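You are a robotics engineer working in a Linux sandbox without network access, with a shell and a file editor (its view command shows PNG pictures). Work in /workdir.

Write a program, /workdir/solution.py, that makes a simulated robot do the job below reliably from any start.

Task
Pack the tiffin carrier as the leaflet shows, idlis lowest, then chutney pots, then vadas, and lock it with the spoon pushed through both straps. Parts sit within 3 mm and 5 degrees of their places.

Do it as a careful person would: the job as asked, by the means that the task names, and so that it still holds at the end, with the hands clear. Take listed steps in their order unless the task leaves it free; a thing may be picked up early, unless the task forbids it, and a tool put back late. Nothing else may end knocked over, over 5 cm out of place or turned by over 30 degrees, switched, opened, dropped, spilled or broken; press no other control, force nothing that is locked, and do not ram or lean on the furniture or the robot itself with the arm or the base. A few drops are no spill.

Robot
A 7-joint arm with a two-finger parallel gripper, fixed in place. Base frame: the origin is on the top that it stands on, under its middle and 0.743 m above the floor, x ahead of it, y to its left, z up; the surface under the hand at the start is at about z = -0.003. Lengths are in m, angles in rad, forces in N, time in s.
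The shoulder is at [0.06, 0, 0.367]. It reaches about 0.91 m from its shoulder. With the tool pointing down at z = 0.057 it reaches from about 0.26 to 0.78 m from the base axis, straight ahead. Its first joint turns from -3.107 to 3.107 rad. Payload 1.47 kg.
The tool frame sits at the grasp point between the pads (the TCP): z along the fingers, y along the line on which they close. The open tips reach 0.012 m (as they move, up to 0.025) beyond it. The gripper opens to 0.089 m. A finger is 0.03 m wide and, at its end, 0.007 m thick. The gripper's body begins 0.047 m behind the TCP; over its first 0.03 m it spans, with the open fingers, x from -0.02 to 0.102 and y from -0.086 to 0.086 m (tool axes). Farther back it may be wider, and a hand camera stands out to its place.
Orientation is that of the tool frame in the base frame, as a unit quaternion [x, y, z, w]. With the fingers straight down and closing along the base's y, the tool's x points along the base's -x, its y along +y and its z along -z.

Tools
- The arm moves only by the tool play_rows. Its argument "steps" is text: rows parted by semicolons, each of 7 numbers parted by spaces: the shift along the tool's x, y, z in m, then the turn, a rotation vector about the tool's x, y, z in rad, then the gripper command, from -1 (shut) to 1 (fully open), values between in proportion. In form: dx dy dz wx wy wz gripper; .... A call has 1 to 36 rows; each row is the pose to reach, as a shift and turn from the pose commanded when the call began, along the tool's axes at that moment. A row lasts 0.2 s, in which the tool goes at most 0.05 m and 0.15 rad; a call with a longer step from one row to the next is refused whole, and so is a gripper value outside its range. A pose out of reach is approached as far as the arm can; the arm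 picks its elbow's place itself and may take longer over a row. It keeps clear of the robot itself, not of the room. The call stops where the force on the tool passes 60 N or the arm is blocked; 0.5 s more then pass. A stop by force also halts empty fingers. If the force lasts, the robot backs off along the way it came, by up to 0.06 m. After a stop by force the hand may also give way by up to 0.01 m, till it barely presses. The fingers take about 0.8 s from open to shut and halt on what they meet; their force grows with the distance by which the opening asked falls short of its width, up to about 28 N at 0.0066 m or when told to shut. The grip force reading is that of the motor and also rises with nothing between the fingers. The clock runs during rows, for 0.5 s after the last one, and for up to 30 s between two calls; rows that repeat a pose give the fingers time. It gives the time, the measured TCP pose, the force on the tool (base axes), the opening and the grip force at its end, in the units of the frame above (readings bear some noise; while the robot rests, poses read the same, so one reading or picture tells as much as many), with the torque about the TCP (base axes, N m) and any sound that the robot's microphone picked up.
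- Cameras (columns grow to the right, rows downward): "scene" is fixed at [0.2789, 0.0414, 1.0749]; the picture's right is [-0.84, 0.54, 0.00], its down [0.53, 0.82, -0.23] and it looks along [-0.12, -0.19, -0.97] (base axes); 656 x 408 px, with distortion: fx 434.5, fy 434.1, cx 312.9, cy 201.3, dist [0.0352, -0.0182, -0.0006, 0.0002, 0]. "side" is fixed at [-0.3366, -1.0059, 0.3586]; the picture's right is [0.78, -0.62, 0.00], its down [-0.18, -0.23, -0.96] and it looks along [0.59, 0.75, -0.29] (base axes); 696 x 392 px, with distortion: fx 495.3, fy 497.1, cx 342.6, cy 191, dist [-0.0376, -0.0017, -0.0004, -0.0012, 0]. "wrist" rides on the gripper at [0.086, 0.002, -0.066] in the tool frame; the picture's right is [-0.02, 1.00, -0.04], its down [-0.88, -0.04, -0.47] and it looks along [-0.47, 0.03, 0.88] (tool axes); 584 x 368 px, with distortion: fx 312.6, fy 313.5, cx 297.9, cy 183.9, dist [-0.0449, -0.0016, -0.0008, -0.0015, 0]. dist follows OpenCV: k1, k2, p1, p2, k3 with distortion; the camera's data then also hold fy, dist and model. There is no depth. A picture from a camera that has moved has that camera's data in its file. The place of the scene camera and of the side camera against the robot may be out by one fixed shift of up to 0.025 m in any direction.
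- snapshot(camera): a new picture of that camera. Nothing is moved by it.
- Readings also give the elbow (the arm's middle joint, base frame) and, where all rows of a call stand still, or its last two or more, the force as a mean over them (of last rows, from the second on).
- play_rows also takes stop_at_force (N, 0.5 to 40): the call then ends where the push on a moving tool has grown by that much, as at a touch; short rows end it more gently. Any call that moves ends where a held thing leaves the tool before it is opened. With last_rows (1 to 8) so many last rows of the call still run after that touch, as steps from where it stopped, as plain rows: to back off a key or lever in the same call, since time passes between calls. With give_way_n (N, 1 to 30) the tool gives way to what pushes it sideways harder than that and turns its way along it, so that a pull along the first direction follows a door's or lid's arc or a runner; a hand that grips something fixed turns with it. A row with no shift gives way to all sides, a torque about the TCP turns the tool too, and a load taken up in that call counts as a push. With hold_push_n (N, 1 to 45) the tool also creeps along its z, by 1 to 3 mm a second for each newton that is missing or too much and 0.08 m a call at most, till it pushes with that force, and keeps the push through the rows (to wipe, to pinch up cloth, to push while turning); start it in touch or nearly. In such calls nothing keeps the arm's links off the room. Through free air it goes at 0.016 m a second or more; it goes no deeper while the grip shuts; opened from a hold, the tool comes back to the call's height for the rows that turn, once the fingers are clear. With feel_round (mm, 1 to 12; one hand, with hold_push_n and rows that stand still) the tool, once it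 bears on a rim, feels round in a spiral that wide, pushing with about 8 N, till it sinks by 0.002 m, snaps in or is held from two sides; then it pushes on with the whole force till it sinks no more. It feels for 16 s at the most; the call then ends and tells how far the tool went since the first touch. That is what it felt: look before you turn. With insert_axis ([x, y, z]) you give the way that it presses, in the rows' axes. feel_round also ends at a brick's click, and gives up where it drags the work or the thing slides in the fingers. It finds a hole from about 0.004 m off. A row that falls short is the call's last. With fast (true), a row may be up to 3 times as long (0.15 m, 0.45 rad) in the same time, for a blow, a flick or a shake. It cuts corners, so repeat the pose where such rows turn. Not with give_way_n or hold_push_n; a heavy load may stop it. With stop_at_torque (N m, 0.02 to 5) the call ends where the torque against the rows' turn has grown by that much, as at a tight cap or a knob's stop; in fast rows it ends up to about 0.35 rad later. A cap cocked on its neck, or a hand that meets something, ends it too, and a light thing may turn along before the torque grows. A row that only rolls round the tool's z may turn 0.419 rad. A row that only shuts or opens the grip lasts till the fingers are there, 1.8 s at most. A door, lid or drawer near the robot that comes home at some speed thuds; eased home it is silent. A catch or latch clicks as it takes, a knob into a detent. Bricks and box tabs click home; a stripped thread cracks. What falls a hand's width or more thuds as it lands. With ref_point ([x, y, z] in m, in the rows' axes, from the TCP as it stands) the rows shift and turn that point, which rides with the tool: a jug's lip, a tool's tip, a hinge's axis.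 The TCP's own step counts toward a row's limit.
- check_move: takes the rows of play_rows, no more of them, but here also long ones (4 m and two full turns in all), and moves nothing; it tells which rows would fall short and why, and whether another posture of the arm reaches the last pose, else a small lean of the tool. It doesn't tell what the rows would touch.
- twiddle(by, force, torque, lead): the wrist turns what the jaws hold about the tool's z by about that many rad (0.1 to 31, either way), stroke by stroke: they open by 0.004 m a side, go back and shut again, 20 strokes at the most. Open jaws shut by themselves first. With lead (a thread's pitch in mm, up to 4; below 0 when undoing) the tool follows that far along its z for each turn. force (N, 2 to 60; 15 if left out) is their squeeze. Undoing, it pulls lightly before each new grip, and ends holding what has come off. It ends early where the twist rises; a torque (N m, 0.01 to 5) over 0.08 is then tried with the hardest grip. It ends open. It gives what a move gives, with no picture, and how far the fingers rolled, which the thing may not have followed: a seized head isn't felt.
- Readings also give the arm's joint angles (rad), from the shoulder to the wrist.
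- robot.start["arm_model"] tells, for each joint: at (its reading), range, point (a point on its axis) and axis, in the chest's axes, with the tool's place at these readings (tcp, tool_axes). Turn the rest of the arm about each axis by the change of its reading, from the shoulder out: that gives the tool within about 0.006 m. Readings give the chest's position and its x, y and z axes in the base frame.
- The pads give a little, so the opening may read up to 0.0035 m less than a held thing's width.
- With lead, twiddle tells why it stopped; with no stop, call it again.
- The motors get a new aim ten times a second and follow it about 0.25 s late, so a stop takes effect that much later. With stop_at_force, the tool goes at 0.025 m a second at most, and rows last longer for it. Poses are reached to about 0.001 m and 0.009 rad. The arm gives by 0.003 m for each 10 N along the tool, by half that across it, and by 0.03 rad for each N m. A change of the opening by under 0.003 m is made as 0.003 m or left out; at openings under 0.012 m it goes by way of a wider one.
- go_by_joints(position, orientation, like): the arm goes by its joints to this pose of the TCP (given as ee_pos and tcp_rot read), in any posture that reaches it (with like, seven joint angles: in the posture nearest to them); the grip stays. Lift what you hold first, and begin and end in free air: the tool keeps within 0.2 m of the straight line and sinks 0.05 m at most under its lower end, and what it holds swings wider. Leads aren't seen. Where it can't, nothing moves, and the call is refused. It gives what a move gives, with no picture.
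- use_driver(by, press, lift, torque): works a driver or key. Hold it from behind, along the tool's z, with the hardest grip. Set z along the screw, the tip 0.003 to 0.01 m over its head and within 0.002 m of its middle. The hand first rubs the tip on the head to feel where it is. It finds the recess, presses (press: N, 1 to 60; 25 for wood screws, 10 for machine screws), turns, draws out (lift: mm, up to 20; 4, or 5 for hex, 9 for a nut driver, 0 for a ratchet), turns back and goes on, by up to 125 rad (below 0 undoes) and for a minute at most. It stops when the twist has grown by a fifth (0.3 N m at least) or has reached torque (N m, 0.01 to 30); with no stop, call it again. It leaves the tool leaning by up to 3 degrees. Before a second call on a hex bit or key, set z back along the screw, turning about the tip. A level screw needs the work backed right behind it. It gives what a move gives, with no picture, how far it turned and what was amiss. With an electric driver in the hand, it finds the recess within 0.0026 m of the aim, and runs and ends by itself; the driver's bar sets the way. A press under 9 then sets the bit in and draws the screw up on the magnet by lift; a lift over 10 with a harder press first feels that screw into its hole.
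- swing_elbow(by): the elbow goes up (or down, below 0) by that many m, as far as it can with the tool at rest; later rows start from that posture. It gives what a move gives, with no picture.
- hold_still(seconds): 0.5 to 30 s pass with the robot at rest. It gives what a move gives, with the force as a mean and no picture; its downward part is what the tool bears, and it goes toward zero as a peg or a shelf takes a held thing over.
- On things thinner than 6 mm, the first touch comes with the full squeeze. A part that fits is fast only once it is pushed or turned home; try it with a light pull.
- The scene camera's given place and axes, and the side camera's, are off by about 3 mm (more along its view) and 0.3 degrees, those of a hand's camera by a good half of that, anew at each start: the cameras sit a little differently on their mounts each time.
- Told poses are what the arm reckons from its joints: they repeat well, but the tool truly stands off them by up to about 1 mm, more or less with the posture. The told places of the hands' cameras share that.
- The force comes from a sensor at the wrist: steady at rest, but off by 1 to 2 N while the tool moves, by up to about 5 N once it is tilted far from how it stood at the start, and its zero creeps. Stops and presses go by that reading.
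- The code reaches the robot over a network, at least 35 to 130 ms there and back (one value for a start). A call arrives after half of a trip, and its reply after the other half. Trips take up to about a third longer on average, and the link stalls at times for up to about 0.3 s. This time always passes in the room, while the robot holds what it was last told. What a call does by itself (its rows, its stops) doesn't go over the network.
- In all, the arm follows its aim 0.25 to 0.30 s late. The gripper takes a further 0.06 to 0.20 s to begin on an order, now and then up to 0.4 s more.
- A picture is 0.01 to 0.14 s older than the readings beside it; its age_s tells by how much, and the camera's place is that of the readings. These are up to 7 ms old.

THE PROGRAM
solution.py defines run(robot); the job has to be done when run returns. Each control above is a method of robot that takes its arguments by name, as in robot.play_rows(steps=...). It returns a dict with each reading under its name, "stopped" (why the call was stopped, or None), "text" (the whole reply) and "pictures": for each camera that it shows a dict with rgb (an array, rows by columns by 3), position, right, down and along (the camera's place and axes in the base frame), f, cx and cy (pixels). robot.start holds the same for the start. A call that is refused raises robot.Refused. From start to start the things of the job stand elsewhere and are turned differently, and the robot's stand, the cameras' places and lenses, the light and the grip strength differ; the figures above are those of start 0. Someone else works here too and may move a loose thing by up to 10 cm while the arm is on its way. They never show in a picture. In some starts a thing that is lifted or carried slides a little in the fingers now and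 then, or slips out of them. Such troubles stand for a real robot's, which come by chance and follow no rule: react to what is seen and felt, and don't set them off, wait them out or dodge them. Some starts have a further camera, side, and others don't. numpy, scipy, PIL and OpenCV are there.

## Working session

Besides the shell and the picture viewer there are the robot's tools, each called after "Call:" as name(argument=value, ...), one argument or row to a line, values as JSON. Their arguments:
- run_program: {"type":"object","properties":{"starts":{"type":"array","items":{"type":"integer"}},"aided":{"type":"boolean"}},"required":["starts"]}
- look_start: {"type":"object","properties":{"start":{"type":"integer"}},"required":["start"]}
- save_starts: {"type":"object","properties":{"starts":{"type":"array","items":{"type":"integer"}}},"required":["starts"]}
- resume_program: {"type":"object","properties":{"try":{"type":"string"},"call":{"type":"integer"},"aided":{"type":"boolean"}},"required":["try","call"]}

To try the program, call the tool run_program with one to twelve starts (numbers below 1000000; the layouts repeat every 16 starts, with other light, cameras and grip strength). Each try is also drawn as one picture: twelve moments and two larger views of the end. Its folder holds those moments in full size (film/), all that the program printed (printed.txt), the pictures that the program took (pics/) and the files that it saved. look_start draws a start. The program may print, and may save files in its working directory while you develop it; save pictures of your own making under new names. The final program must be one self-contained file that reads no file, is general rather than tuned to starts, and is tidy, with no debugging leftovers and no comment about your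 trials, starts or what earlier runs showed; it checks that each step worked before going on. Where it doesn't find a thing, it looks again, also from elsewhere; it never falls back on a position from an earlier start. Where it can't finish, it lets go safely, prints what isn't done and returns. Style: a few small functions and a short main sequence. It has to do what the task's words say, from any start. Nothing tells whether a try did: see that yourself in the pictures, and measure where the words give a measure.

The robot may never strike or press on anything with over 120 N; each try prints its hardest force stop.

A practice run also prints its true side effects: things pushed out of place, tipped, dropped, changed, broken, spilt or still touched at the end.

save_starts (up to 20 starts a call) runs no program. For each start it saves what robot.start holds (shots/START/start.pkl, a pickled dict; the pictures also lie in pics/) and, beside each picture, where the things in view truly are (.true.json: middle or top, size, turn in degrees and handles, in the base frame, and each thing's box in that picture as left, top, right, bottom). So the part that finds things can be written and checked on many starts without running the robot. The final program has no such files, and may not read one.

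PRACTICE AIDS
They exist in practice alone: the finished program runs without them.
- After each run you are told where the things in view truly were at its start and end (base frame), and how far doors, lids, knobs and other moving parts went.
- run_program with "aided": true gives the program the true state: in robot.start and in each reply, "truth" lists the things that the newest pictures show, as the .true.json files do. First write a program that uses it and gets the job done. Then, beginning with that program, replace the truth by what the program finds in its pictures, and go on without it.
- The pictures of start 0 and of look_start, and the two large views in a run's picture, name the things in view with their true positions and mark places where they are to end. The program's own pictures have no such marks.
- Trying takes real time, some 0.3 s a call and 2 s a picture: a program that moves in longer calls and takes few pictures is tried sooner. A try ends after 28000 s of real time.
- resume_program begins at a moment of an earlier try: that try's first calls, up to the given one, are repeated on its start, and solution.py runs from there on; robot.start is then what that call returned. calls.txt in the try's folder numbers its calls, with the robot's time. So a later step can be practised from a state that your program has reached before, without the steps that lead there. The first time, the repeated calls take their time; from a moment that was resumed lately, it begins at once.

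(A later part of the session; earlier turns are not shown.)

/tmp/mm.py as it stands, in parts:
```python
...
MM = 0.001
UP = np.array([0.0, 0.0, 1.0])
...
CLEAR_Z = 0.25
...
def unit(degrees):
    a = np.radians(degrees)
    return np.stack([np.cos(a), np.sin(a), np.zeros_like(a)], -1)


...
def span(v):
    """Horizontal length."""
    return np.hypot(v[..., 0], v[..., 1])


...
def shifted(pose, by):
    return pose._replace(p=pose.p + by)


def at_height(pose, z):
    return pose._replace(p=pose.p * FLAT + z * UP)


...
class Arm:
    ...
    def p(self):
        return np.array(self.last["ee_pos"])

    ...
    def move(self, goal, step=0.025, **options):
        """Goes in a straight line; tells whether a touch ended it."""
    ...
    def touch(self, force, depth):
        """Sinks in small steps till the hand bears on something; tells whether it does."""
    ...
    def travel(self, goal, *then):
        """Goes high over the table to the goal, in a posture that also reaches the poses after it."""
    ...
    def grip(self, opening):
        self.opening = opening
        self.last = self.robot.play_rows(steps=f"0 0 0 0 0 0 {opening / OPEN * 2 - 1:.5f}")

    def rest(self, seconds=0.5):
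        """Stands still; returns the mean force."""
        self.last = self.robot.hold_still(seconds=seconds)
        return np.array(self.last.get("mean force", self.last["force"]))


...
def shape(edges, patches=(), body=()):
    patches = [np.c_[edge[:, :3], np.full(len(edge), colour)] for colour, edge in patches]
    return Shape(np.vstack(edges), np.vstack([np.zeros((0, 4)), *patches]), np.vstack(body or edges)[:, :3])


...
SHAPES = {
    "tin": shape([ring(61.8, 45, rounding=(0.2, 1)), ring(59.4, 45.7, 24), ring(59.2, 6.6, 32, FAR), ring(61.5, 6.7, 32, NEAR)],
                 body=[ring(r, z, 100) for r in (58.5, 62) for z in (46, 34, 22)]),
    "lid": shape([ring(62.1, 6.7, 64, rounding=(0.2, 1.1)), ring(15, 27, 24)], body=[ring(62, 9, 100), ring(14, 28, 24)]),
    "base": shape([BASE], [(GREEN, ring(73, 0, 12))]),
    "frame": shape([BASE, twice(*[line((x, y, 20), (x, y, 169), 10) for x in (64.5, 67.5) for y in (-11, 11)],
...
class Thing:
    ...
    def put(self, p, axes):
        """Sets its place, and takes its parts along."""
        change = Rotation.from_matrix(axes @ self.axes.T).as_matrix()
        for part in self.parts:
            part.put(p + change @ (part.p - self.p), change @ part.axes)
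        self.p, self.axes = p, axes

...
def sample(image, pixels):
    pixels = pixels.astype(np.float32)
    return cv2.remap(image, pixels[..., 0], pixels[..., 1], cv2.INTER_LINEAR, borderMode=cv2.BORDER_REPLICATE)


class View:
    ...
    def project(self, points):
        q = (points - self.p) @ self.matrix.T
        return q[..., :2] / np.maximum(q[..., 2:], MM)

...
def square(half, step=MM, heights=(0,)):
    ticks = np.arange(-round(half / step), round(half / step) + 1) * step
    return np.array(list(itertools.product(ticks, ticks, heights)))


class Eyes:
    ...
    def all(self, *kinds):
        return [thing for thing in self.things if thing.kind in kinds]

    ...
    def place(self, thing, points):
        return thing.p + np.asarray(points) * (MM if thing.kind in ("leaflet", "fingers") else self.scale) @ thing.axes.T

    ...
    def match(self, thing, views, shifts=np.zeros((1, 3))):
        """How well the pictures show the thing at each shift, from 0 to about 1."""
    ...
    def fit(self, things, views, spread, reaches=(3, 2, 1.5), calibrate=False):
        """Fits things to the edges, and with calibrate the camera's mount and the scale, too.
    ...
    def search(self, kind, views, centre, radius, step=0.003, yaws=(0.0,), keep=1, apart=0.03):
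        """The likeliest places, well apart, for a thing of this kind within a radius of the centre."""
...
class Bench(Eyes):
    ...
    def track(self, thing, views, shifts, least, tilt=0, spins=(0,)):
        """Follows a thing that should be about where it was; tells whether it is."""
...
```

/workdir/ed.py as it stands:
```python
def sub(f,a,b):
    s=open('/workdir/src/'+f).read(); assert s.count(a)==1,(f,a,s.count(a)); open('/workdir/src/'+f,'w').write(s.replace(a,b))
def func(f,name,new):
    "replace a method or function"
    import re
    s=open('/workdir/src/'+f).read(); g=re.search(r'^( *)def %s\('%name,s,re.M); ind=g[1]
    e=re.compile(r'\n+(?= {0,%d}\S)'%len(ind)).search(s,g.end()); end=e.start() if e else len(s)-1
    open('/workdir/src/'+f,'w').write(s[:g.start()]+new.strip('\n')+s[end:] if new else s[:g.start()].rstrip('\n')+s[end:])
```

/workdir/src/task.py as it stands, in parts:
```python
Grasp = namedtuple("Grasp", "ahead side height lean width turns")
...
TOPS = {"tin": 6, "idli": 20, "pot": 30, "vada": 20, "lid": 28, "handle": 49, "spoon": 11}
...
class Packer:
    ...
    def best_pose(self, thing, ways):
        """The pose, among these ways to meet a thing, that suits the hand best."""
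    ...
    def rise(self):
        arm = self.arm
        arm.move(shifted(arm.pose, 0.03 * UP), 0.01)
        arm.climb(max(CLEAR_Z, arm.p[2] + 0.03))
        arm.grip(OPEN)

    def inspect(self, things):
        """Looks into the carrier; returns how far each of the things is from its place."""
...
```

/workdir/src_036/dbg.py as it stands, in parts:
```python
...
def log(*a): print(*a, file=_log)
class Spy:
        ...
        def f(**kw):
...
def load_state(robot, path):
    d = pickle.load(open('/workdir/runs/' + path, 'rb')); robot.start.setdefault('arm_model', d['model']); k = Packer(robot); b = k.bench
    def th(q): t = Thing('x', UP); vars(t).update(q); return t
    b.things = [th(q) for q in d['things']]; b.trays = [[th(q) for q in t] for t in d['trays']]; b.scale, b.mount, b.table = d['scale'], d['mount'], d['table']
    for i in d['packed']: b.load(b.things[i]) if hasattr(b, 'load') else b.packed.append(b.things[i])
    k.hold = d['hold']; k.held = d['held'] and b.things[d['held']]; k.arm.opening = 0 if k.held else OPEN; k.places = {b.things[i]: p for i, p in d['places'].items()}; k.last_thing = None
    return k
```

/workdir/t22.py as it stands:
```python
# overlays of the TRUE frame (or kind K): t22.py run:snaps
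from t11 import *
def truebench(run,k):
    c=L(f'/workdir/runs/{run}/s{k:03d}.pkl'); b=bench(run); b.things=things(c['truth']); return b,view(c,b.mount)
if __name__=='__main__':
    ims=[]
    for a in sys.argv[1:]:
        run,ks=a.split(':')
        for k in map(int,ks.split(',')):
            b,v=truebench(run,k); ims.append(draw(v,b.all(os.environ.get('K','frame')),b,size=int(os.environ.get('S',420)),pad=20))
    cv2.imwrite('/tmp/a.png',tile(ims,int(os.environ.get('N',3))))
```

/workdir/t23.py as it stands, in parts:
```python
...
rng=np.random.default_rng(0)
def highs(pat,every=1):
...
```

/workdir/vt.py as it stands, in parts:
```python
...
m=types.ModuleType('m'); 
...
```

View /tmp/a.png

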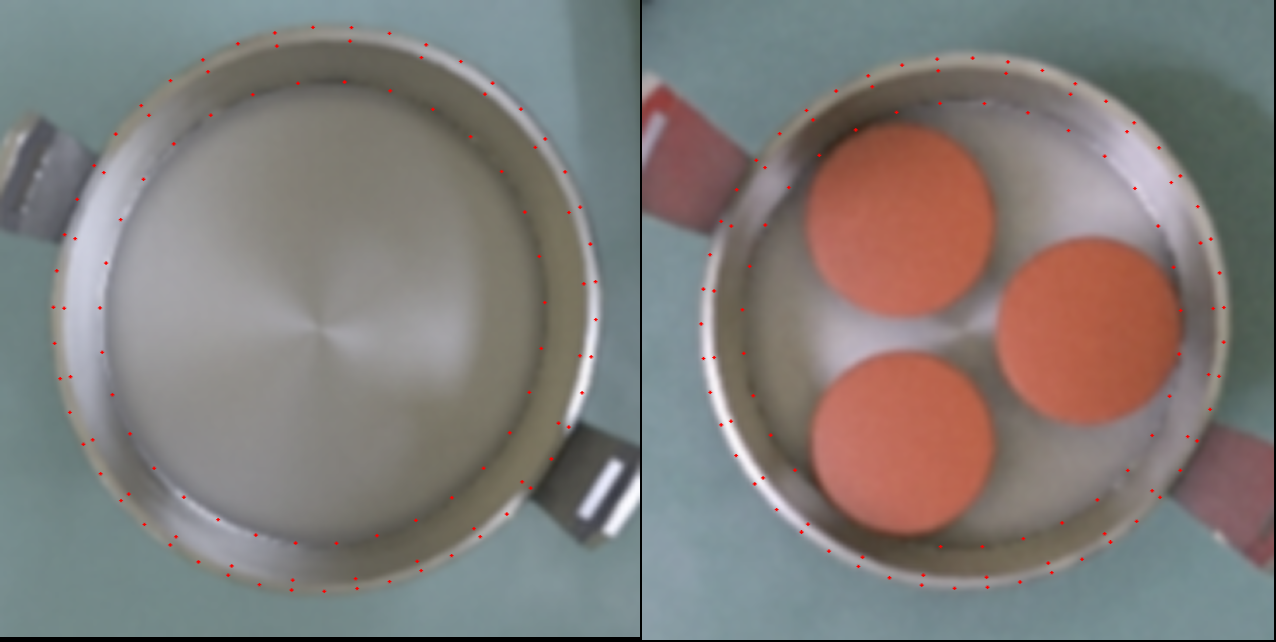

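```bash
cd /workdir && cat > t26.py <<'E'
# radial edge profiles of the top tin / lid in high views
from t23 import *
P={}
for run,k in highs('037*'):
    b,v=truebench(run,k); f=b.frame; b.scale=[q for q in v.c['truth'] if 'frame' in q['name']][0]['size'][2]/175
    ins=[t for t in b.all('tin','lid') if m.span(t.p-f.p)<.02]
    if not ins or any(m.span(t.p-f.p)<.02 for t in b.all('handle')): continue
    t=max(ins,key=lambda t:t.p[2]); lev=int(round((t.p[2]-f.p[2])/b.scale/40))
    rs=np.arange(54,66.1,.25)
    for z in ((45,6) if t.kind=='tin' else (7,)):
        pts=b.place(t,rs[None,:,None]*m.unit(np.arange(0,360,4.))[:,None]+[0,0,z]); px=v.project(pts)
        pr=m.sample(v.tone,px); g=np.linalg.norm(np.gradient(pr,axis=1),axis=2); g/=g.max(1,keepdims=True)+1e-6
        c=m.sample(v.rgb+10,px); w=(c[...,0]-c[...,1])/(c[...,0]+c[...,1]); gw=abs(np.gradient(w,axis=1))
        P.setdefault((t.kind,lev,z),[]).append((g.mean(0),gw.mean(0)))
print('          ',*['%3d'%(r*10%1000) for r in rs[::2]])
for k in sorted(P):
    a=np.mean(P[k],0); print(k[0],k[1],'%2d'%k[2],'e',*['%3d'%(x*100) for x in a[0][::2]])
    if k[2]!=6: print(k[0],k[1],'%2d'%k[2],'c',*['%3d'%(x*10000) for x in a[1][::2]],len(P[k]))
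E
python3 t26.py
```

```text
           540 545 550 555 560 565 570 575 580 585 590 595 600 605 610 615 620 625 630 635 640 645 650 655 660
lid 3  7 e   8   8   8   8   9   9   8   8  10  10  12  17  25  36  50  64  73  73  63  51  39  28  19  14  12
lid 3  7 c   4   4   4   4   4   4   4   4   5   6   9  13  21  31  46  61  74  82  81  71  57  42  32  22  17 2
tin 0  6 e  38  37  34  32  30  31  35  39  43  45  46  47  48  46  42  38  34  32  31  34  37  42  49  58  66
tin 0 45 e  28  25  22  21  21  23  28  33  40  46  53  58  59  55  49  47  51  57  58  53  44  34  25  18  15
tin 0 45 c   5   5   5   5   6   7   8  10  12  13  16  19  22  27  33  39  47  53  57  59  56  49  41  31  25 12
tin 1  6 e  40  41  42  42  40  38  39  45  51  55  57  58  58  56  50  41  34  28  24  24  26  29  34  41  47
tin 1 45 e  25  21  16  14  16  19  24  30  37  45  55  61  63  60  49  42  48  54  54  47  37  27  18  12  10
tin 1 45 c  15  13  10   9   8   9  11  13  16  18  21  24  27  32  39  49  58  67  73  72  65  54  40  28  22 9
tin 2  6 e  46  48  50  50  47  43  39  42  49  57  59  60  59  55  47  39  31  26  24  22  21  21  22  26  31
tin 2 45 e  13  12  12  11  11  13  17  24  34  46  58  65  64  58  51  46  48  50  47  39  28  19  13   9   8
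tin 2 45 c   8   8   7   7   8   9  12  14  17  21  25  29  33  38  48  61  74  83  85  78  64  48  32  20  14 10
```

```bash
cd /workdir && for s in 3 37 9 14 7 13 11; do grep "^scale" runs/037_start$s/log.txt | cut -c1-130; done; cat t10.py; cat > t27.py <<'E'
# tin tracking in the high views, for variants of its shape
from t23 import *
V=[]
for run,k in highs('03[37]*'):
    b,v=truebench(run,k); f=b.frame
    ins=[t for t in b.all('tin','lid') if m.span(t.p-f.p)<.02]
    if not ins: continue
    t=max(ins,key=lambda t:t.p[2])
    if t.kind=='tin': V.append((b,v,t,int(round((t.p[2]-f.p[2])/b.scale/40)),run,k))
ring,FAR,NEAR=m.ring,m.FAR,m.NEAR
for name,E in dict(old=[ring(61.8, 45, rounding=(0.2, 1)), ring(59.4, 45.7, 24), ring(59.2, 6.6, 32, FAR), ring(61.5, 6.7, 32, NEAR)],
   a=[ring(62.2, 45, rounding=(0.2, 1)), ring(59.4, 45.7, 24), ring(59.2, 6.6, 32, FAR), ring(61.5, 6.7, 32, NEAR)],
   b=[ring(62.2, 45, rounding=(0.2, 1)), ring(59.4, 45.7, 48), ring(59.2, 6.6, 32, FAR), ring(61.5, 6.7, 32, NEAR)],
   c=[ring(61.2, 45, rounding=(1.3, 1.3)), ring(59.4, 45.7, 48), ring(59.2, 6.6, 32, FAR), ring(61.5, 6.7, 32, NEAR)],
   d=[ring(62.2, 45, rounding=(0.2, 1)), ring(59.4, 45.7, 48),  ring(61.5, 6.7, 32, NEAR)]).items():
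    m.SHAPES['tin']=m.shape(E); R={}; rng=np.random.default_rng(0)
    for b,v,t,lev,run,k in V:
        p,A=t.p,t.axes; t.put(p+rng.normal(0,.001,3)*m.FLAT-.0005*m.UP,A); b.track(t,[v],m.square(.006),0); R.setdefault(lev,[]).append((m.span(t.p-p)*1000,t.score)); t.put(p,A)
    print(name,*['L%d rms%.2f max%.1f s%.2f |'%(l,np.sqrt((np.array(R[l])[:,0]**2).mean()),max(R[l])[0],np.mean(R[l],0)[1]) for l in sorted(R)])
E
python3 t27.py
```

```text
scale 1.0833030576757239 [1.08] table -0.005736706799477595 mount [-0.7025 -0.2275  2.3698 -1.1848  1.6111  2.6276] [[np.float64(0
scale 1.0675300265118783 [1.0685714285714287] table -0.0035595312911102257 mount [-0.801  -0.5954  2.3708  0.2332  0.3568 -2.4872]
scale 0.9261831590268635 [0.9257142857142858] table -0.0006272862975317305 mount [-1.62    1.2431  0.3712  0.9906  0.0158  0.014 ]
scale 0.9539504117717184 [0.9542857142857144] table -0.008156972273122003 mount [-1.9173  0.4307  4.5636 -1.1133 -1.5763  1.6396] 
scale 0.9669252336038336 [0.9657142857142859] table -0.004555351175425727 mount [-0.8726  0.8967  2.5543 -2.1073 -0.7728  0.2346] 
scale 0.9798741592299751 [0.9771428571428573] table -0.010330475220454653 mount [ 1.4479 -0.6787  2.7401  2.1296  1.1767  0.1081] 
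scale 1.006589994875048 [1.0057142857142858] table -0.003003280252603691 mount [-2.9543  0.9049  0.1912 -1.3086 -1.4613  0.0823] [
from vt import *
def replay(run):
    st=L(f'/workdir/runs/{run}/start.pkl'); b=m.Bench(m.Arm(types.SimpleNamespace(start=st))); b.arm.grip=lambda o:None
    k=[0]
    def lr(p): k[0]+=3; return pics(run,b.mount,range(k[0]-3,k[0]))
    b.look_round=lr; b.survey()
    pickle.dump(dict(things=[vars(t) for t in b.things], trays=[[vars(r) for r in t] for t in b.trays], scale=b.scale, mount=b.mount, table=b.table), open(f'/workdir/runs/{run}/bench.pkl', 'wb'))
    return b
if __name__=='__main__':
  for run in sys.argv[1:]:
    b=replay(run); l=b.all('leaflet')[0]; print(run,errs(b,truth(int(run.split('start')[1]))),b.mount*1000,(b.frame.p-l.p)@l.axes*1000)
old L0 rms1.22 max2.0 s0.35 | L1 rms1.21 max1.8 s0.36 | L2 rms0.91 max1.4 s0.38 |
a L0 rms1.28 max2.2 s0.40 | L1 rms0.94 max2.0 s0.39 | L2 rms0.92 max1.6 s0.40 |
b L0 rms1.31 max2.2 s0.41 | L1 rms0.98 max2.1 s0.41 | L2 rms0.97 max1.6 s0.42 |
c L0 rms1.33 max2.3 s0.42 | L1 rms0.99 max2.1 s0.41 | L2 rms0.98 max1.6 s0.42 |
d L0 rms1.39 max2.5 s0.47 | L1 rms1.07 max2.3 s0.46 | L2 rms1.06 max1.8 s0.50 |
```

```bash
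cd /workdir && sed -i 's/.235<c\[.ee.\]\[2\]<.265/.235<c["ee"][2]<.285/' t23.py && sed -i "s/'03\[37\]\*'/'037*'/" t27.py && python3 t27.py; grep -E "^track tin" runs/037_start11/log.txt | awk '$0~/ 8[01]\.[0-9]\]/' | head -7
```

```text
old L0 rms0.98 max2.0 s0.38 | L1 rms1.05 max2.2 s0.37 | L2 rms0.91 max1.6 s0.37 |
a L0 rms0.93 max2.1 s0.43 | L1 rms0.85 max2.0 s0.41 | L2 rms1.11 max2.7 s0.39 |
b L0 rms0.96 max2.2 s0.44 | L1 rms0.87 max2.1 s0.43 | L2 rms1.23 max2.7 s0.40 |
c L0 rms0.97 max2.3 s0.44 | L1 rms0.87 max2.1 s0.43 | L2 rms1.20 max2.6 s0.40 |
d L0 rms1.04 max2.4 s0.51 | L1 rms0.92 max2.3 s0.50 | L2 rms1.36 max3.3 s0.47 |
track tin[295.9  94.   81.2] y-50.4 t0.0 s0.37 by [ 0.8  1.7 -0.1] ERR [ 0.9  1.  -0.8] tilt0 was0.26 +0
track tin[295.4  93.7  81.1] y-50.4 t0.0 s0.36 by [-0.5 -0.3 -0.1] ERR [ 0.4  1.7 -0.9] tilt0 was0.35 +0
track tin[294.8  93.4  81.3] y-50.4 t0.0 s0.32 by [-0.6 -0.4 -0. ] ERR [-0.2  2.4 -0.7] tilt0 was0.31 +0
track tin[295.8  93.1  81.2] y-50.4 t0.0 s0.33 by [ 0.9 -0.2 -0.1] ERR [ 0.8  2.1 -0.8] tilt0 was0.31 +0
track tin[295.6  92.7  81.1] y-50.4 t0.0 s0.36 by [-0.2 -0.4 -0.1] ERR [ 0.6  1.7 -0.9] tilt0 was0.38 +0
track tin[295.4  92.7  81.1] y-50.4 t0.0 s0.37 by [-0.1 -0.  -0.1] ERR [ 0.4  1.7 -0.9] tilt0 was0.36 +0
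track tin[295.3  93.   80.9] y-50.4 t0.0 s0.35 by [-0.2  0.2 -0.1] ERR [ 0.3  2.  -1.1] tilt0 was0.32 +0
```

```bash
cd /workdir && cat > t27.py <<'E'
# tracking in the high views, for variants of the fit
from t23 import *
V=[]
for run,k in highs('037*'):
    b,v=truebench(run,k); f=b.frame
    ins=[t for t in b.all('tin','lid') if m.span(t.p-f.p)<.02]
    if not ins: continue
    t=max(ins,key=lambda t:t.p[2])
    if t.kind=='tin' and not(run.endswith('37') and k>70): V.append((b,v,t,int(round((t.p[2]-f.p[2])/b.scale/40)),run,k))
ring,FAR,NEAR=m.ring,m.FAR,m.NEAR
for name,E in dict(old=[ring(61.8, 45, rounding=(0.2, 1)), ring(59.4, 45.7, 24), ring(59.2, 6.6, 32, FAR), ring(61.5, 6.7, 32, NEAR)],
   a=[ring(62.1, 45, rounding=(0.2, 1)), ring(59.4, 45.7, 24), ring(59.2, 6.6, 32, FAR), ring(61.5, 6.7, 32, NEAR)]).items():
  for free in (0,1,2):
    m.SHAPES['tin']=m.shape(E); R={}; rng=np.random.default_rng(0)
    for b,v,t,lev,run,k in V:
        p,A=t.p,t.axes; Q=[]
        for a in (0,90,180,270):
            t.put(p+m.unit(a)*.002-.0007*m.UP,A); z=t.p[2]; b.track(t,[v],m.square(.006),0)
            if free: b.fit([t],[v],(3,5,0,0),*[(4,3,3,3)][:free-1]); t.p=v.p+(t.p-v.p)*(z-v.p[2])/(t.p-v.p)[2]
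            Q.append((t.p-p)*1000)
        t.put(p,A); Q=np.array(Q); R.setdefault(lev,[]).append((m.span(Q).max(),m.span(Q-Q.mean(0)).max(),m.span(Q.mean(0))))
    print(name,free,*['L%d worst %.2f/%.1f spread %.2f/%.1f mean %.2f/%.1f|'%(l,*np.c_[np.mean(R[l],0),np.max(R[l],0)].ravel()) for l in sorted(R)])
E
python3 t27.py
```

```text
old 0 L0 worst 1.09/2.5 spread 0.29/2.1 mean 0.85/2.0| L1 worst 1.18/2.5 spread 0.38/1.7 mean 0.89/2.4| L2 worst 1.28/2.2 spread 0.36/1.7 mean 0.96/1.8|
old 1 L0 worst 0.92/2.4 spread 0.13/1.6 mean 0.80/2.1| L1 worst 1.11/2.7 spread 0.27/1.3 mean 0.90/2.4| L2 worst 1.18/2.1 spread 0.27/1.3 mean 0.94/2.0|
old 2 L0 worst 1.01/2.7 spread 0.19/1.5 mean 0.84/2.3| L1 worst 1.21/2.7 spread 0.33/1.3 mean 0.93/2.4| L2 worst 1.17/2.1 spread 0.28/1.3 mean 0.91/1.8|
a 0 L0 worst 0.81/2.1 spread 0.01/0.1 mean 0.80/2.1| L1 worst 0.77/1.9 spread 0.06/1.0 mean 0.73/1.9| L2 worst 0.80/1.5 spread 0.03/0.5 mean 0.78/1.5|
a 1 L0 worst 0.74/2.0 spread 0.00/0.0 mean 0.74/2.0| L1 worst 0.74/1.9 spread 0.04/1.2 mean 0.70/1.9| L2 worst 0.76/1.4 spread 0.00/0.0 mean 0.76/1.4|
a 2 L0 worst 0.75/2.1 spread 0.00/0.0 mean 0.75/2.1| L1 worst 0.79/1.9 spread 0.09/1.3 mean 0.70/1.9| L2 worst 0.73/1.3 spread 0.00/0.0 mean 0.73/1.3|
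```

```bash
cd /workdir && python3 - <<'E'
from ed import *
sub('shapes.py','ring(61.8, 45, rounding=(0.2, 1))','ring(62.1, 45, rounding=(0.2, 1))')
E
grep -n "NUDGE" runs/037_start7/log.txt | head -3; awk '/^NUDGE/{n++} n==1' runs/037_start7/log.txt | grep -o "#[0-9]*" | sed -n '1p;$p'; grep -E "^(RESULT|AGAIN) idli" runs/037_start7/log.txt | awk '{print}' | sed -E 's/.*TRUE//' | awk '$(NF-1)>2' | tr -d '\n' | sed -E 's/ +/ /g; s/tilt0/;/g'
```

```text
257:NUDGE idli [-1.5 -4.7  0. ]
308:NUDGE idli [-1.6 -3.8 -0. ]
356:NUDGE idli [-1.7 -3.5  0. ]
#185
#216
 [1.1 4.5 0.3] 4.6 ; [1.1 3.5 0.3] 3.6 ; [1.1 3.5 0.3] 3.6 ; [1.1 2.5 0.3] 2.7 ; [1.1 2.5 0.3] 2.7 ; [2.1 1.5 0.3] 2.6 ; [2.1 1.5 0.3] 2.6 ; [2.1 1.5 0.3] 2.6 ; [2.1 1.5 0.3] 2.6 ; [2.1 1.5 0.3] 2.6 ; [2.1 1.5 0.3] 2.6 ; [2.1 0.5 0.3] 2.2 ; [2.1 0.5 0.3] 2.2 ; [3.1 0.5 0.3] 3.2 ; [3.1 0.5 0.3] 3.2 ; [3.1 0.5 0.3] 3.2 ; [3.1 0.5 0.3] 3.2 ; [3.1 0.5 0.3] 3.2 ; [3.1 0.5 0.3] 3.2 ; [3.1 0.5 0.3] 3.2 ; [3.1 0.5 0.3] 3.2 ; [ 3.1 -0.5 0.3] 3.2 ; [ 4.1 -0.5 0.3] 4.2 ; [ 5.1 -0.5 0.3] 5.2 ; [5.1 0.5 0.3] 5.2 ; [5.1 0.5 0.3] 5.2 ; [5.1 0.5 0.3] 5.2 ;
```

```bash
cd /workdir && W=110 ./lg 037_start7 184 212 | grep -v -E "feel|^track (frame|tin)"; grep -E "^(AGAIN|RESULT|NUDGE) idli" runs/037_start7/log.txt | sed -n '16,200p' | awk '/NUDGE/ || $0~/ (2\.[2-9]|[3-9]\.[0-9]) tilt/' | sed -E 's/ +/ /g; s/ idli//; s/ tilt0//; s/ -?0\.[0-9]? ?\]/]/g; s/AGAIN seen//' | tr '\n' ' ' | cut -c1-1300
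```

```text
 #184 snap s025
track idli[478.3 -241.5 4.9] y-78.9 s0.53 by [0. -0.2 0.] ERR [-0.7 -0.5 -0.1] was0.54 +0
crease idli[478.3 -241.2 4.9] y-78.9 s0.53 ERR [-0.7 -0.2 -0.1]
AGAIN idli seen [-0.6 0.3 0.] 0.7 TRUE [-0.5 -0.1 0.3] 0.7
track idli[523.7 -224.5 4.9] y51.3 s0.59 by [2.1 3.9 -0.] ERR [-0.3 -0.5 -0.1] was0.37 +0
crease idli[523.7 -224.2 4.9] y51.3 s0.59 ERR [-0.3 -0.2 -0.1]
RESULT idli seen [1.5 4.7 -0.] 4.9 TRUE [1.1 4.5 0.3] 4.6
NUDGE idli [-1.5 -4.7 0.]
 pose c0.0 130.0 [0. 0. 0.0205 6. 0.]
 #185 play 1 [456.9 -169.2 266.6] y130.5 l18.1 F [-0.01, -0.64, -0.22] g0.0/17.2 
 #186 play 3 [457. -169. 330.1] y130.5 l18.1 F [0.1, -0.2, 0.1] g0.0/16.4 
 #187 go_b [521. -224.8 329.6] y-178.6 l6.2 F [0.1, -0.2, -0.1] g0.0/16.8 
 #189 play 4 [521.4 -224.2 250.2] y-178.7 l6.2 F [-0.2, -0.1, 0.0] g0.0/16.9 
 #190 play 36 @2 [520.4 -224.3 73.2] y-178.7 l6.2 F [-0.1, -0.2, -0.2] g0.0/17.3 
 #191 play 4 @2 [521.5 -225. 54.] y-178.7 l6.2 F [0.0, -0.2, 0.0] g0.0/16.9 
 #192 hold [521.3 -225. 54.1] y-178.7 l6.2 F [-0.13, -0.22, -0.04] g0.0/16.8 
 #193 play 1 [521.2 -224.9 52.9] y-178.7 l6.2 F [0.0, -0.3, 0.1] g0.0/17.3 
 #194 hold [521.2 -224.9 52.9] y-178.7 l6.2 F [-0.08, -0.23, 0.02] g0.0/16.9 
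 #195 play 1 [521.2 -224.9 51.7] y-178.7 l6.2 F [-0.2, -0.2, 0.0] g0.0/17.1 
 #196 hold [521.3 -225. 51.8] y-178.7 l6.2 F [-0.28, -0.26, 0.11] g0.0/16.5 
 #197 play 1 [521.3 -224.9 51.8] y-178.7 l6.2 F [-0.2, -0.3, 0.1] g0.0/16.9 
 #198 hold [521.3 -225. 51.8] y-178.7 l6.2 F [-0.28, -0.25, 0.16] g0.0/16.9 
 #199 play 1 [521. -224.7 50.9] y-178.7 l6.2 F [-0.3, -0.1, 0.3] g0.0/16.7 
 #200 hold [521.1 -224.8 51.] y-178.7 l6.2 F [-0.28, -0.1, 0.24] g0.0/16.7 
 #201 play 1 [521. -225. 49.5] y-178.7 l6.2 F [-0.2, -0.4, 0.1] g0.0/17.4 
 #202 hold [521.1 -225.1 49.7] y-178.7 l6.2 F [-0.22, -0.34, 0.15] g0.0/16.7 
 #203 play 1 [521.1 -225. 49.6] y-178.7 l6.2 F [-0.2, -0.3, 0.2] g0.0/17.4 
 #204 hold [521.1 -225.1 49.7] y-178.7 l6.2 F [-0.2, -0.34, 0.14] g0.0/16.9 
 #205 play 1 [521.2 -225.1 49.2] y-178.7 l6.2 F [-0.4, -0.2, 1.6] g0.0/16.8 
 #206 hold [521.1 -225.1 49.1] y-178.7 l6.2 F [-0.24, -0.31, 1.69] g0.0/16.8 
 #207 play 5 [519.6 -228.1 49.7] y-178.7 l6.1 F [-1.2, 1.9, 4.1] g0.0/17.5 
 #208 play 3 [519.2 -229.2 78.7] y-178.7 l6.2 F [-0.1, -0.2, 0.1] g0.0/16.4 
 #209 play 7 [519.3 -229.2 250.3] y-178.7 l6.2 F [0.2, -0.2, -0.3] g0.0/16.7 
 #210 play 1 [519.6 -228.7 250.1] y-178.7 l6.2 F [-0.07, -0.33, -0.13] g88.5/0.0 
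 pose c0.0 294 [0.055 0. 0.2602 18. 0.089]
 #211 play 4 [520.1 -228.3 330.] y-178.7 l6.3 F [-0.1, -0.2, -0.2] g88.5/0.1 
 #212 go_b [457.2 -168.5 329.2] y129.9 l18.0 F [-0.1, -0.5, -0.2] g88.5/0.1 
NUDGE [-2. -2.3] RESULT seen [ 2.4 2.4] 3.4 TRUE [2.1 1.5] 2.6 NUDGE [-2.4 -2.4] RESULT seen [ 2.2 1.9] 2.9 TRUE [2.1 1.5] 2.6  [ 2. 2.] 2.9 TRUE [2.1 1.5] 2.6 NUDGE [-2. -2.]  [ 2.1 1.7] 2.7 TRUE [2.1 1.5] 2.6 NUDGE [-2.1 -1.7]  [ 2.7 1.7] 3.2 TRUE [2.1 1.5] 2.6 NUDGE [-2.7 -1.7]  [ 2.6 1.5] 3.0 TRUE [2.1 1.5] 2.6 NUDGE [-2.6 -1.5]  [ 2.6 1.5] 3.0 TRUE [2.1 0.5] 2.2 NUDGE [-2.6 -1.5]  [ 2.7 1.2] 2.9 TRUE [2.1 0.5] 2.2 NUDGE [-2.7 -1.2]  [ 3.2 1.3] 3.5 TRUE [3.1 0.5] 3.2 NUDGE [-3.2 -1.3]  [ 3.3 1.2] 3.5 TRUE [3.1 0.5] 3.2 NUDGE [-3.3 -1.2]  [ 3.4 1.1] 3.5 TRUE [3.1 0.5] 3.2  [ 3.4 1.2] 3.6 TRUE [3.1 0.5] 3.2 NUDGE [-3.4 -1.2]  [ 3.5 1.1] 3.7 TRUE [3.1 0.5] 3.2 NUDGE [-3.5 -1.1]  [ 3. 0.8] 3.1 TRUE [3.1 0.5] 3.2 NUDGE [-3. -0.8]  [ 3.4 0.9] 3.5 TRUE [3.1 0.5] 3.2 NUDGE [-3.4 -0.9]  [ 3.6 0.9] 3.7 TRUE [3.1 0.5] 3.2 NUDGE [-3.6 -0.9]  [3.5 0.2] 3.5 TRUE [ 3.1 -0.5] 3.2 NUDGE [-3.5 -0.2]  [3.7 0.2] 3.8 TRUE [ 4.1 -0.5] 4.2 NUDGE [-3.7 -0.2]  [ 5.3 0.4] 5.3 TRUE [ 5.1 -0.5] 5.2 NUDGE [-5.3 -0.4]  [5.2 0.3] 5.2 TRUE [5.1 0.5] 5.2 NUDGE [-5.2 -0.3]  [5.7 0.5] 5.7 TRUE [5.1 0.5] 5.2 NUDGE [-5.7 -0.5]  [5.6 0.7] 5.6 TRUE [5.1 0.5] 5.2 
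```

```bash
cd /workdir && cat > nu <<'E'
#!/usr/bin/env python3
# nu RUN [kinds]: nudges: lean, asked > hand moved > thing moved (along, across), drag/press force
import sys,glob,re,numpy as np
A=lambda s:np.array(s.replace(',',' ').split(),float)
for d in sorted(glob.glob(f'/workdir/runs/{sys.argv[1]}*')):
    L=open(d+'/log.txt').read().split('\n'); out=[]
    for i,l in enumerate(L):
        g=re.match(r'NUDGE (\w+) \[(.*?)\]',l)
        if not g or len(sys.argv)>2 and g[1][0] not in sys.argv[2]: continue
        by=A(g[2])[:2]; u=by/np.linalg.norm(by); lean=A(re.search(r'\[(.*)\]',L[i+1])[1])[3]
        j=i+1
        while not L[j].startswith(('track','NUDGEFAIL')): j+=1
        if L[j].startswith('NUDGEFAIL'): out.append(g[1][0]+'FAIL'); continue
        k=max(n for n in range(i,j) if 'feel' in L[n]); P=lambda n:A(re.search(r't\d+ \[(.*?)\]',L[n])[1]); F=lambda n:A(re.search(r'F \[(.*?)\]',L[n])[1])
        k0=min(n for n in range(i,j) if 'feel' in L[n])-2
        e=max(n for n in range(k+2,j) if ' F [' in L[n] and P(n)[2]<P(k+1)[2]+2.5)
        pre=[];n=i-1
        while not ' snap ' in L[n]:
            if re.match('RESULT|AGAIN',L[n]): pre.insert(0,A(re.search(r'\[(.*?)\]',L[n])[1])[:2])
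            n-=1
        post=[A(re.search(r'\[(.*?)\]',x)[1])[:2] for x in L[j:j+40] if re.match('RESULT|AGAIN',x)][:len(pre)]
        if len(post)<len(pre): continue
        w=np.argmin([np.linalg.norm(p+by) for p in pre]); mv=post[w]-pre[w]; f=F(e)-F(k0)
        out.append('%s%s %.1f>%.1f>%.1f%+.0f F%.1f/%.1f'%(g[1][0],'%+d'%lean if lean else '',np.linalg.norm(by),(P(e)-P(k+1))[:2]@u,mv@u,u[0]*mv[1]-u[1]*mv[0],-f[:2]@u,f[2]))
    print(d.split('start')[1]+':','; '.join(out[:int((sys.argv+[99,99])[3])]))
E
chmod +x nu; ./nu 037 ipvtlhs 16
```

```text
11: i 3.5>2.1>3.4+1 F1.1/3.5; t 2.5>2.3>0.4-0 F0.2/0.0; t 2.2>1.5>0.5-0 F1.0/2.6; t 1.7>1.7>0.4+1 F-0.3/0.2; t 1.6>0.1>0.1+0 F1.4/3.0; l 3.1>2.7>2.5+0 F0.6/2.5
13: t 1.4>0.6>-0.2+0 F0.1/0.0; t 1.6>1.2>0.1-0 F0.0/0.1; t 1.5>1.2>-0.2+0 F0.0/-0.1; t 1.7>2.1>0.1-0 F0.1/0.3; i+6 2.1>2.0>-0.1+0 F-0.1/-0.2; i+6 2.2>2.3>-0.2-1 F-0.0/0.6; i+6 2.5>2.3>1.1+0 F0.1/1.4; i 3.9>3.6>4.3-0 F0.6/2.3; i+6 2.7>3.3>3.6-1 F0.0/1.3; i 2.8>2.4>2.6-0 F0.0/0.4; i+6 2.2>1.7>4.4+1 F0.5/2.3; i+6 2.6>2.4>2.4-0 F0.3/1.4; i 6.2>5.9>3.9+1 F3.9/4.4; i+6 2.5>2.9>2.6+1 F-0.1/0.2; t 2.3>1.8>1.6+0 F1.2/2.7; p 2.1>2.1>1.2-1 F0.0/0.2
14: t 1.8>1.5>1.3-0 F0.6/2.9; i+6 5.1>5.0>2.4+1 F0.1/0.3; i+6 2.8>3.2>1.6+1 F0.4/1.6; i+6 3.3>2.8>0.0+0 F0.2/-0.1; i+6 3.3>2.8>0.8+1 F0.3/0.7; i+6 2.6>2.2>1.1+0 F1.2/2.8; i+6 1.9>2.3>0.1-0 F-0.3/0.7; i+6 1.8>1.9>0.8-0 F0.1/1.7; i+6 2.5>2.2>1.4+0 F0.1/0.1; t 3.3>2.2>2.3+0 F1.5/3.1; t 2.6>1.8>0.4+0 F0.1/0.2; t 2.3>1.2>1.6+0 F0.9/3.1
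3: t-6 1.6>1.4>0.8-1 F-0.0/-0.1; i-12 1.9>2.1>2.1+1 F0.4/2.9; i-12 1.7>1.7>0.3-0 F-0.1/3.4; i-12 2.0>1.9>1.6-1 F1.2/2.2; t-12 1.6>0.9>0.5+0 F0.2/0.7; h-12 2.4>1.8>4.1+0 F1.4/3.1; h-12 1.7>1.0>1.0+0 F0.8/3.2; s 7.1>6.5>6.6-0 F1.7/3.5
37: i-12 2.0>0.8>4.6-1 F0.8/7.5; i-12 2.7>1.6>0.2-0 F0.2/3.2; i-12 2.6>1.8>1.9-0 F0.3/1.0; i-6 9.8>10.2>4.0+1 F0.9/0.9; i 6.0>6.5>5.8-0 F0.2/0.2; i-12 2.1>1.5>0.0+1 F-0.1/1.7; i-12 2.2>1.7>0.2+1 F-0.0/1.3; i-12 2.1>1.7>1.6+0 F0.0/0.8; i-12 1.7>2.2>1.0+0 F0.1/0.6; t-12 2.5>2.4>1.2-0 F0.2/0.2; tFAIL; tFAIL; tFAIL; tFAIL; vFAIL; vFAIL
7: i+6 4.9>3.3>0.8+0 F1.7/4.1; i+6 4.1>4.1>0.2+0 F0.4/1.0; i+6 3.9>4.1>0.6+0 F0.3/1.0; i+6 3.3>3.9>0.3+0 F0.2/1.0; i+6 3.0>3.0>-0.3+0 F0.5/1.3; i+6 3.4>3.4>0.5+0 F0.1/-0.1; i+6 2.8>2.9>0.1+0 F-0.0/0.4; i+6 2.7>2.2>-0.5+0 F-0.0/2.8; i+6 3.2>3.5>0.2+0 F0.2/-0.1; i+6 3.0>3.1>0.0+0 F-0.1/-0.3; i+6 3.0>2.1>0.1+0 F1.0/2.8; i+6 3.0>2.7>-0.5+0 F0.3/-0.1; i+6 3.5>3.3>-0.1+0 F0.5/2.6; i+6 3.5>3.6>-0.1+0 F-0.3/-0.0; i+6 3.6>3.6>-0.1+0 F-0.2/0.2; i+6 3.7>2.2>0.6+0 F1.4/2.6
9: i+6 2.1>1.4>0.5+0 F0.1/2.5; v 2.3>2.0>2.1-0 F0.1/0.7; l 1.5>1.1>1.1-0 F1.0/2.4
```

```bash
cd /workdir && ls runs/037_start7/state* | head -30 | tr '\n' ' '; grep -n "^STATE" runs/037_start7/log.txt | head -5; cat > src/exp.py <<'E'


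def run(robot):
    k = load_state(robot, '037_start7/STATEFILE'); arm, b = k.arm, k.bench
    t = [t for t in k.places if t not in b.packed][0]; t.p = np.array([.5237, -.2242, .0049])
    k.inspect([t])
    for mode, lean, rear in (('loop', 6, 0), ('loop', 0, 0), ('hold', 6, 0), ('loop', 6, 1), ('hold', 6, 1)):
        o = []
        for a in (270, 180, 90, 0):
            by, p0 = 3 * MM * unit(a), t.p; height = TOPS['idli'] * b.scale
            pose = k.best_pose(t, [Grasp(0, 0, height + abs(lean) / 5000, lean, 0, np.arange(0, 360, 10.0))])
            u = unit(a); reach = abs(u @ unit(pose.yaw)) * .0125 + abs(u @ unit(pose.yaw + 90)) * .007
            pose = shifted(pose, -rear * (reach + .010) * u)
            arm.grip(0.0); arm.travel(at_height(pose, CLEAR_Z), pose)
            if arm.move(shifted(pose, 0.004 * UP), 0.005, stop_at_force=2): o.append('hit'); k.rise(); continue
            free = arm.rest(); arm.touch(.8, .012); s = arm.p; fs = []
            if mode == 'hold':
                arm.move(shifted(arm.pose, by), .001, hold_push_n=2); fs.append(arm.rest() - free)
            else:
                done = np.zeros(3)
                for _ in range(10):
                    if (by - done) @ u < .4 * MM: break
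                    f0 = (arm.rest() - free)[2]; p = arm.p
                    arm.move(shifted(arm.pose, (f0 > .5) * MM * u + np.clip((f0 - 2) * .25, -.5, .7) * MM * UP)); fs.append(arm.rest() - free)
                    done += (arm.p - p) * ((f0 > .5) * .5 + (fs[-1][2] > .5) * .5)
            hand = (arm.p - s) @ u; k.rise(); k.inspect([t]); mv = (t.p - p0) / MM; f = max(fs, key=lambda f: f[2])
            o.append('z%.1f %.1f>%.1f%+.1f F%.1f/%.1f' % ((s - pose.p)[2] / MM, hand / MM, mv @ u, np.cross(u, mv)[2], -f @ u, f[2]))
        print(mode, lean, rear, '; '.join(o))
E
```

```text
runs/037_start7/state1078.pkl runs/037_start7/state1124.pkl runs/037_start7/state1163.pkl runs/037_start7/state1202.pkl runs/037_start7/state1241.pkl runs/037_start7/state129.pkl runs/037_start7/state1374.pkl runs/037_start7/state1423.pkl runs/037_start7/state1474.pkl runs/037_start7/state1529.pkl runs/037_start7/state1569.pkl runs/037_start7/state1611.pkl runs/037_start7/state374.pkl runs/037_start7/state38.pkl runs/037_start7/state687.pkl runs/037_start7/state80.pkl 59:STATE 38
114:STATE 80
180:STATE 129
560:STATE 374
1074:STATE 687
```

```bash
cd /workdir && sed -i 's/STATEFILE/state129.pkl/' src/exp.py && ./mk task.py exp.py dbg.py
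```

```text
(no output)
```

Call:
resume_program(
  try="037_start7",
  call=183,
  aided=true,
)

```text
start 7: the program ran to its end; ended at 1108 s after 653 calls; force stops 0; side effects: none; picture: runs/038_start7/film.png
truly, at the start (base frame, m): tiffin frame middle [0.495, -0.213, 0.08], turned -164.0 degrees; tiffin tin middle [0.825, -0.075, 0.022], turned -11.0 degrees; tiffin tin middle [0.693, -0.097, 0.022], turned -73.0 degrees; tiffin tin middle [0.847, -0.224, 0.022], turned -32.0 degrees; tiffin lid middle [0.695, -0.23, 0.013], turned -137.0 degrees; idli middle [0.415, -0.355, 0.005], turned 1.0 degrees; idli middle [0.218, -0.244, 0.009], turned -106.0 degrees; idli middle [0.189, -0.375, 0.009], turned -142.0 degrees; idli middle [0.302, -0.22, 0.009], turned 1.0 degrees; chutney pot middle [0.27, -0.357, 0.014], turned -86.0 degrees; chutney pot middle [0.278, -0.287, 0.014], turned -123.0 degrees; chutney pot middle [0.2, -0.296, 0.014], turned 93.0 degrees; vada middle [0.114, -0.372, 0.009], turned -114.0 degrees; vada middle [0.129, -0.231, 0.009], turned -100.0 degrees; vada middle [0.134, -0.291, 0.009], turned 11.0 degrees; tiffin handle middle [0.205, -0.177, 0.023], turned 3.0 degrees
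truly, at the end (base frame, m): tiffin frame middle [0.503, -0.214, 0.08], turned -160.0 degrees; tiffin tin middle [0.825, -0.075, 0.022], turned -11.0 degrees; tiffin tin middle [0.504, -0.215, 0.021], turned -82.0 degrees; tiffin tin middle [0.847, -0.224, 0.022], turned -32.0 degrees; tiffin lid middle [0.695, -0.23, 0.013], turned -137.0 degrees; idli middle [0.491, -0.243, 0.015], turned -74.0 degrees; idli middle [0.218, -0.244, 0.009], turned -106.0 degrees; idli middle [0.54, -0.222, 0.015], turned -91.0 degrees; idli middle [0.302, -0.22, 0.009], turned 1.0 degrees; chutney pot middle [0.27, -0.357, 0.014], turned -86.0 degrees; chutney pot middle [0.278, -0.287, 0.014], turned -123.0 degrees; chutney pot middle [0.2, -0.296, 0.014], turned 93.0 degrees; vada middle [0.114, -0.372, 0.009], turned -114.0 degrees; vada middle [0.129, -0.231, 0.009], turned -100.0 degrees; vada middle [0.134, -0.291, 0.009], turned 11.0 degrees; tiffin handle middle [0.205, -0.177, 0.023], turned 3.0 degrees
loop 6 0 z-0.6 4.0>2.2+0.9 F1.5/3.4; z-0.4 3.7>-0.9+0.7 F-0.3/2.5; z-0.4 4.2>3.6-0.2 F1.6/2.4; z-0.6 3.5>3.3-0.5 F1.2/3.4
loop 0 0 z-0.2 3.8>3.3+0.4 F0.7/2.5; z-0.2 4.3>1.8-0.6 F1.8/2.4; z-0.2 3.7>3.8-0.8 F1.1/2.7; z-0.5 4.6>5.1+0.5 F2.2/3.2
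hold 6 0 z-0.7 2.7>1.5+1.2 F1.1/2.1; z-0.5 2.0>-0.3-0.4 F0.1/0.6; z-0.5 2.2>2.7+0.1 F1.2/2.3; z-0.4 2.1>2.8+0.2 F0.3/0.4
loop 6 1 hit; hit; hit; z-2.9 3.5>1.6-2.0 F2.3/3.5
hold 6 1 hit; hit; hit; z-2.7 2.4>0.4+0.4 F0.2/1.0
```

```bash
cd /workdir && grep "pose c" runs/038_start7/log.txt | grep -v 0.055 | sed -n '1p;5p;6p'; python3 - <<'E'
from ed import *
sub('exp.py',"(('loop', 6, 0), ('loop', 0, 0), ('hold', 6, 0), ('loop', 6, 1), ('hold', 6, 1))","(('loop', 6, 0), ('loop', -12, 0), ('hold', 0, 0), ('hold', -12, 0))")
sub('exp.py',"Grasp(0, 0, height","Grasp(-.0125 * np.sign(lean), 0, height")
sub('exp.py',"done += (arm.p - p) * ((f0 > .5) * .5 + (fs[-1][2] > .5) * .5)","done += (arm.p - p) * (f0 > .5)")
sub('exp.py',"hold_push_n=2)","hold_push_n=2.5)")
sub('exp.py',"shifted(arm.pose, by), .001,","shifted(arm.pose, by), .0003,")
E
./mk task.py exp.py dbg.py; ./tl 038_start7 | head -12
```

```text
   pose c0.0 180.0 [0.     0.     0.0205 6.     0.    ]
   pose c15.6 210.0 [0.     0.     0.0193 0.     0.    ]
   pose c17.0 250.0 [0.     0.     0.0193 0.     0.    ]
#6 000 F495,-213,-164 (-1,0)-86
#50 001 F495,-213,-164 (-1,-1)-86
#141 003 F495,-213,-164 (-1,0)-86
#185 004 F495,-213,-164 (0,-1)-86
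#271 006 F497,-213,-162 (0,-1)-84
#318 007 F498,-213,-161 (0,0)-83
#365 008 F501,-214,-157 (1,-1)-80
#583 013 F502,-215,-159 (2,-1)-81
#653 014 F503,-214,-160 (1,-1)-82
```

Call:
resume_program(
  try="037_start7",
  call=183,
  aided=true,
)

```text
start 7: the program ran to its end; ended at 994 s after 554 calls; force stops 0; side effects: none; picture: runs/039_start7/film.png
truly, at the start (base frame, m): tiffin frame middle [0.495, -0.213, 0.08], turned -164.0 degrees; tiffin tin middle [0.825, -0.075, 0.022], turned -11.0 degrees; tiffin tin middle [0.693, -0.097, 0.022], turned -73.0 degrees; tiffin tin middle [0.847, -0.224, 0.022], turned -32.0 degrees; tiffin lid middle [0.695, -0.23, 0.013], turned -137.0 degrees; idli middle [0.415, -0.355, 0.005], turned 1.0 degrees; idli middle [0.218, -0.244, 0.009], turned -106.0 degrees; idli middle [0.189, -0.375, 0.009], turned -142.0 degrees; idli middle [0.302, -0.22, 0.009], turned 1.0 degrees; chutney pot middle [0.27, -0.357, 0.014], turned -86.0 degrees; chutney pot middle [0.278, -0.287, 0.014], turned -123.0 degrees; chutney pot middle [0.2, -0.296, 0.014], turned 93.0 degrees; vada middle [0.114, -0.372, 0.009], turned -114.0 degrees; vada middle [0.129, -0.231, 0.009], turned -100.0 degrees; vada middle [0.134, -0.291, 0.009], turned 11.0 degrees; tiffin handle middle [0.205, -0.177, 0.023], turned 3.0 degrees
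truly, at the end (base frame, m): tiffin frame middle [0.495, -0.209, 0.08], turned -166.0 degrees; tiffin tin middle [0.825, -0.075, 0.022], turned -11.0 degrees; tiffin tin middle [0.496, -0.209, 0.021], turned -89.0 degrees; tiffin tin middle [0.847, -0.224, 0.022], turned -32.0 degrees; tiffin lid middle [0.695, -0.23, 0.013], turned -137.0 degrees; idli middle [0.48, -0.236, 0.015], turned -81.0 degrees; idli middle [0.218, -0.244, 0.009], turned -106.0 degrees; idli middle [0.524, -0.213, 0.015], turned -95.0 degrees; idli middle [0.302, -0.22, 0.009], turned 1.0 degrees; chutney pot middle [0.27, -0.357, 0.014], turned -86.0 degrees; chutney pot middle [0.278, -0.287, 0.014], turned -123.0 degrees; chutney pot middle [0.2, -0.296, 0.014], turned 93.0 degrees; vada middle [0.114, -0.372, 0.009], turned -114.0 degrees; vada middle [0.129, -0.231, 0.009], turned -100.0 degrees; vada middle [0.134, -0.291, 0.009], turned 11.0 degrees; tiffin handle middle [0.205, -0.177, 0.023], turned 3.0 degrees
loop 6 0 z1.8 3.6>1.6+0.1 F1.7/2.6; z1.0 3.6>2.7-0.9 F3.0/2.7; z2.1 3.5>-0.2+0.2 F0.0/2.0; z1.7 4.0>2.6+0.1 F0.2/2.1
loop -12 0 z0.2 3.6>0.2+0.6 F0.8/3.1; z0.5 3.9>3.6-0.0 F1.8/2.9; z0.5 3.6>3.1-0.0 F1.0/2.7; hit
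hold 0 0 z0.0 2.5>-0.6+1.0 F0.3/1.3; z-0.1 2.6>1.8-0.4 F1.9/2.6; z-0.2 3.3>2.9-0.5 F0.9/1.1; z0.4 2.8>2.8-0.1 F0.2/2.7
hold -12 0 z0.5 2.7>-0.8+0.9 F0.9/3.2; z0.4 2.0>1.2-0.8 F0.2/2.3; z0.6 3.1>3.4+0.9 F0.8/2.6; z0.5 3.0>1.8-0.4 F0.1/2.5
```

```bash
cd /workdir && python3 - <<'E'
import re,numpy as np
L=open('runs/039_start7/log.txt').read().split(' snap ')
A=lambda s:np.array(s.replace(',',' ').split(),float)
for n in (2,3,5,6,7):
    H=[(A(re.search(r't\d+ \[(.*?)\]',l)[1]),A(re.search(r'F \[(.*?)\]',l)[1]),A(re.search(r'M \[(.*?)\]',l)[1]),re.search(r' y\S+ l\S+',l)[0]) for l in L[n].split('\n') if ' hold ' in l]
    H=[h for h in H if h[0][2]<70]; f0=H[0][1]; m0=H[0][2]; k=[i for i,h in enumerate(H) if (h[1]-f0)[2]>.8][0]; p0=H[k][0]
    print(n,H[0][3],re.search(r'pose c\S+',L[n])[0],' | '.join('%.1f,%.1f,%.1f F%.1f,%.1f,%.1f'%(*(h[0]-p0),*(h[1]-f0)) for h in H[k::2]), 'M',np.round(H[k][2]-m0,2))
E
```

```text
2  y-140.1 l5.9 pose c14.7 0.0,0.0,0.0 F0.4,0.1,1.5 | -0.9,-0.1,0.1 F2.1,0.5,2.4 | -1.5,0.1,0.1 F3.0,0.3,2.7 | -2.6,-0.1,-0.1 F2.9,0.1,2.5 | -3.6,0.3,0.5 F2.9,1.1,2.4 M [ 0.02  0.   -0.01]
3  y-139.9 l6.1 pose c16.3 0.0,0.0,0.0 F0.0,0.1,0.9 | -0.2,1.2,-0.2 F0.4,-0.0,0.8 | -0.1,1.1,-0.7 F0.4,0.2,1.8 | -0.1,2.1,-0.7 F0.4,-0.0,2.0 | 0.0,3.5,-0.6 F0.3,-0.2,0.7 M [ 0.01 -0.02 -0.01]
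5  y80.1 l-11.9 pose c9.7 0.0,0.0,0.0 F-0.4,0.3,2.1 | 0.0,-0.1,0.0 F0.0,0.2,2.1 | 0.1,-1.3,0.1 F-0.3,0.8,3.1 | -0.3,-2.3,0.0 F0.0,0.7,3.0 | 0.1,-3.6,0.3 F-0.6,-0.0,0.8 M [-0.02  0.   -0.02]
6  y80.0 l-12.0 pose c13.7 0.0,0.0,0.0 F0.1,0.6,2.6 | -0.4,0.3,0.0 F1.3,-0.2,2.7 | -1.0,0.4,0.2 F1.8,0.3,2.8 | -1.8,0.1,0.0 F1.8,0.4,2.9 | -3.9,0.2,0.2 F0.6,0.3,0.8 M [-0.07  0.07  0.  ]
7  y79.8 l-11.7 pose c11.3 0.0,0.0,0.0 F-0.3,0.3,1.6 | 0.0,0.0,-0.2 F-1.2,-0.3,2.6 | 0.0,0.4,-0.2 F-0.1,-1.2,2.3 | 0.7,2.1,-0.3 F-0.8,-1.0,2.7 | 0.3,3.6,0.2 F-0.0,0.0,1.1 M [-0.03 -0.01 -0.01]
```

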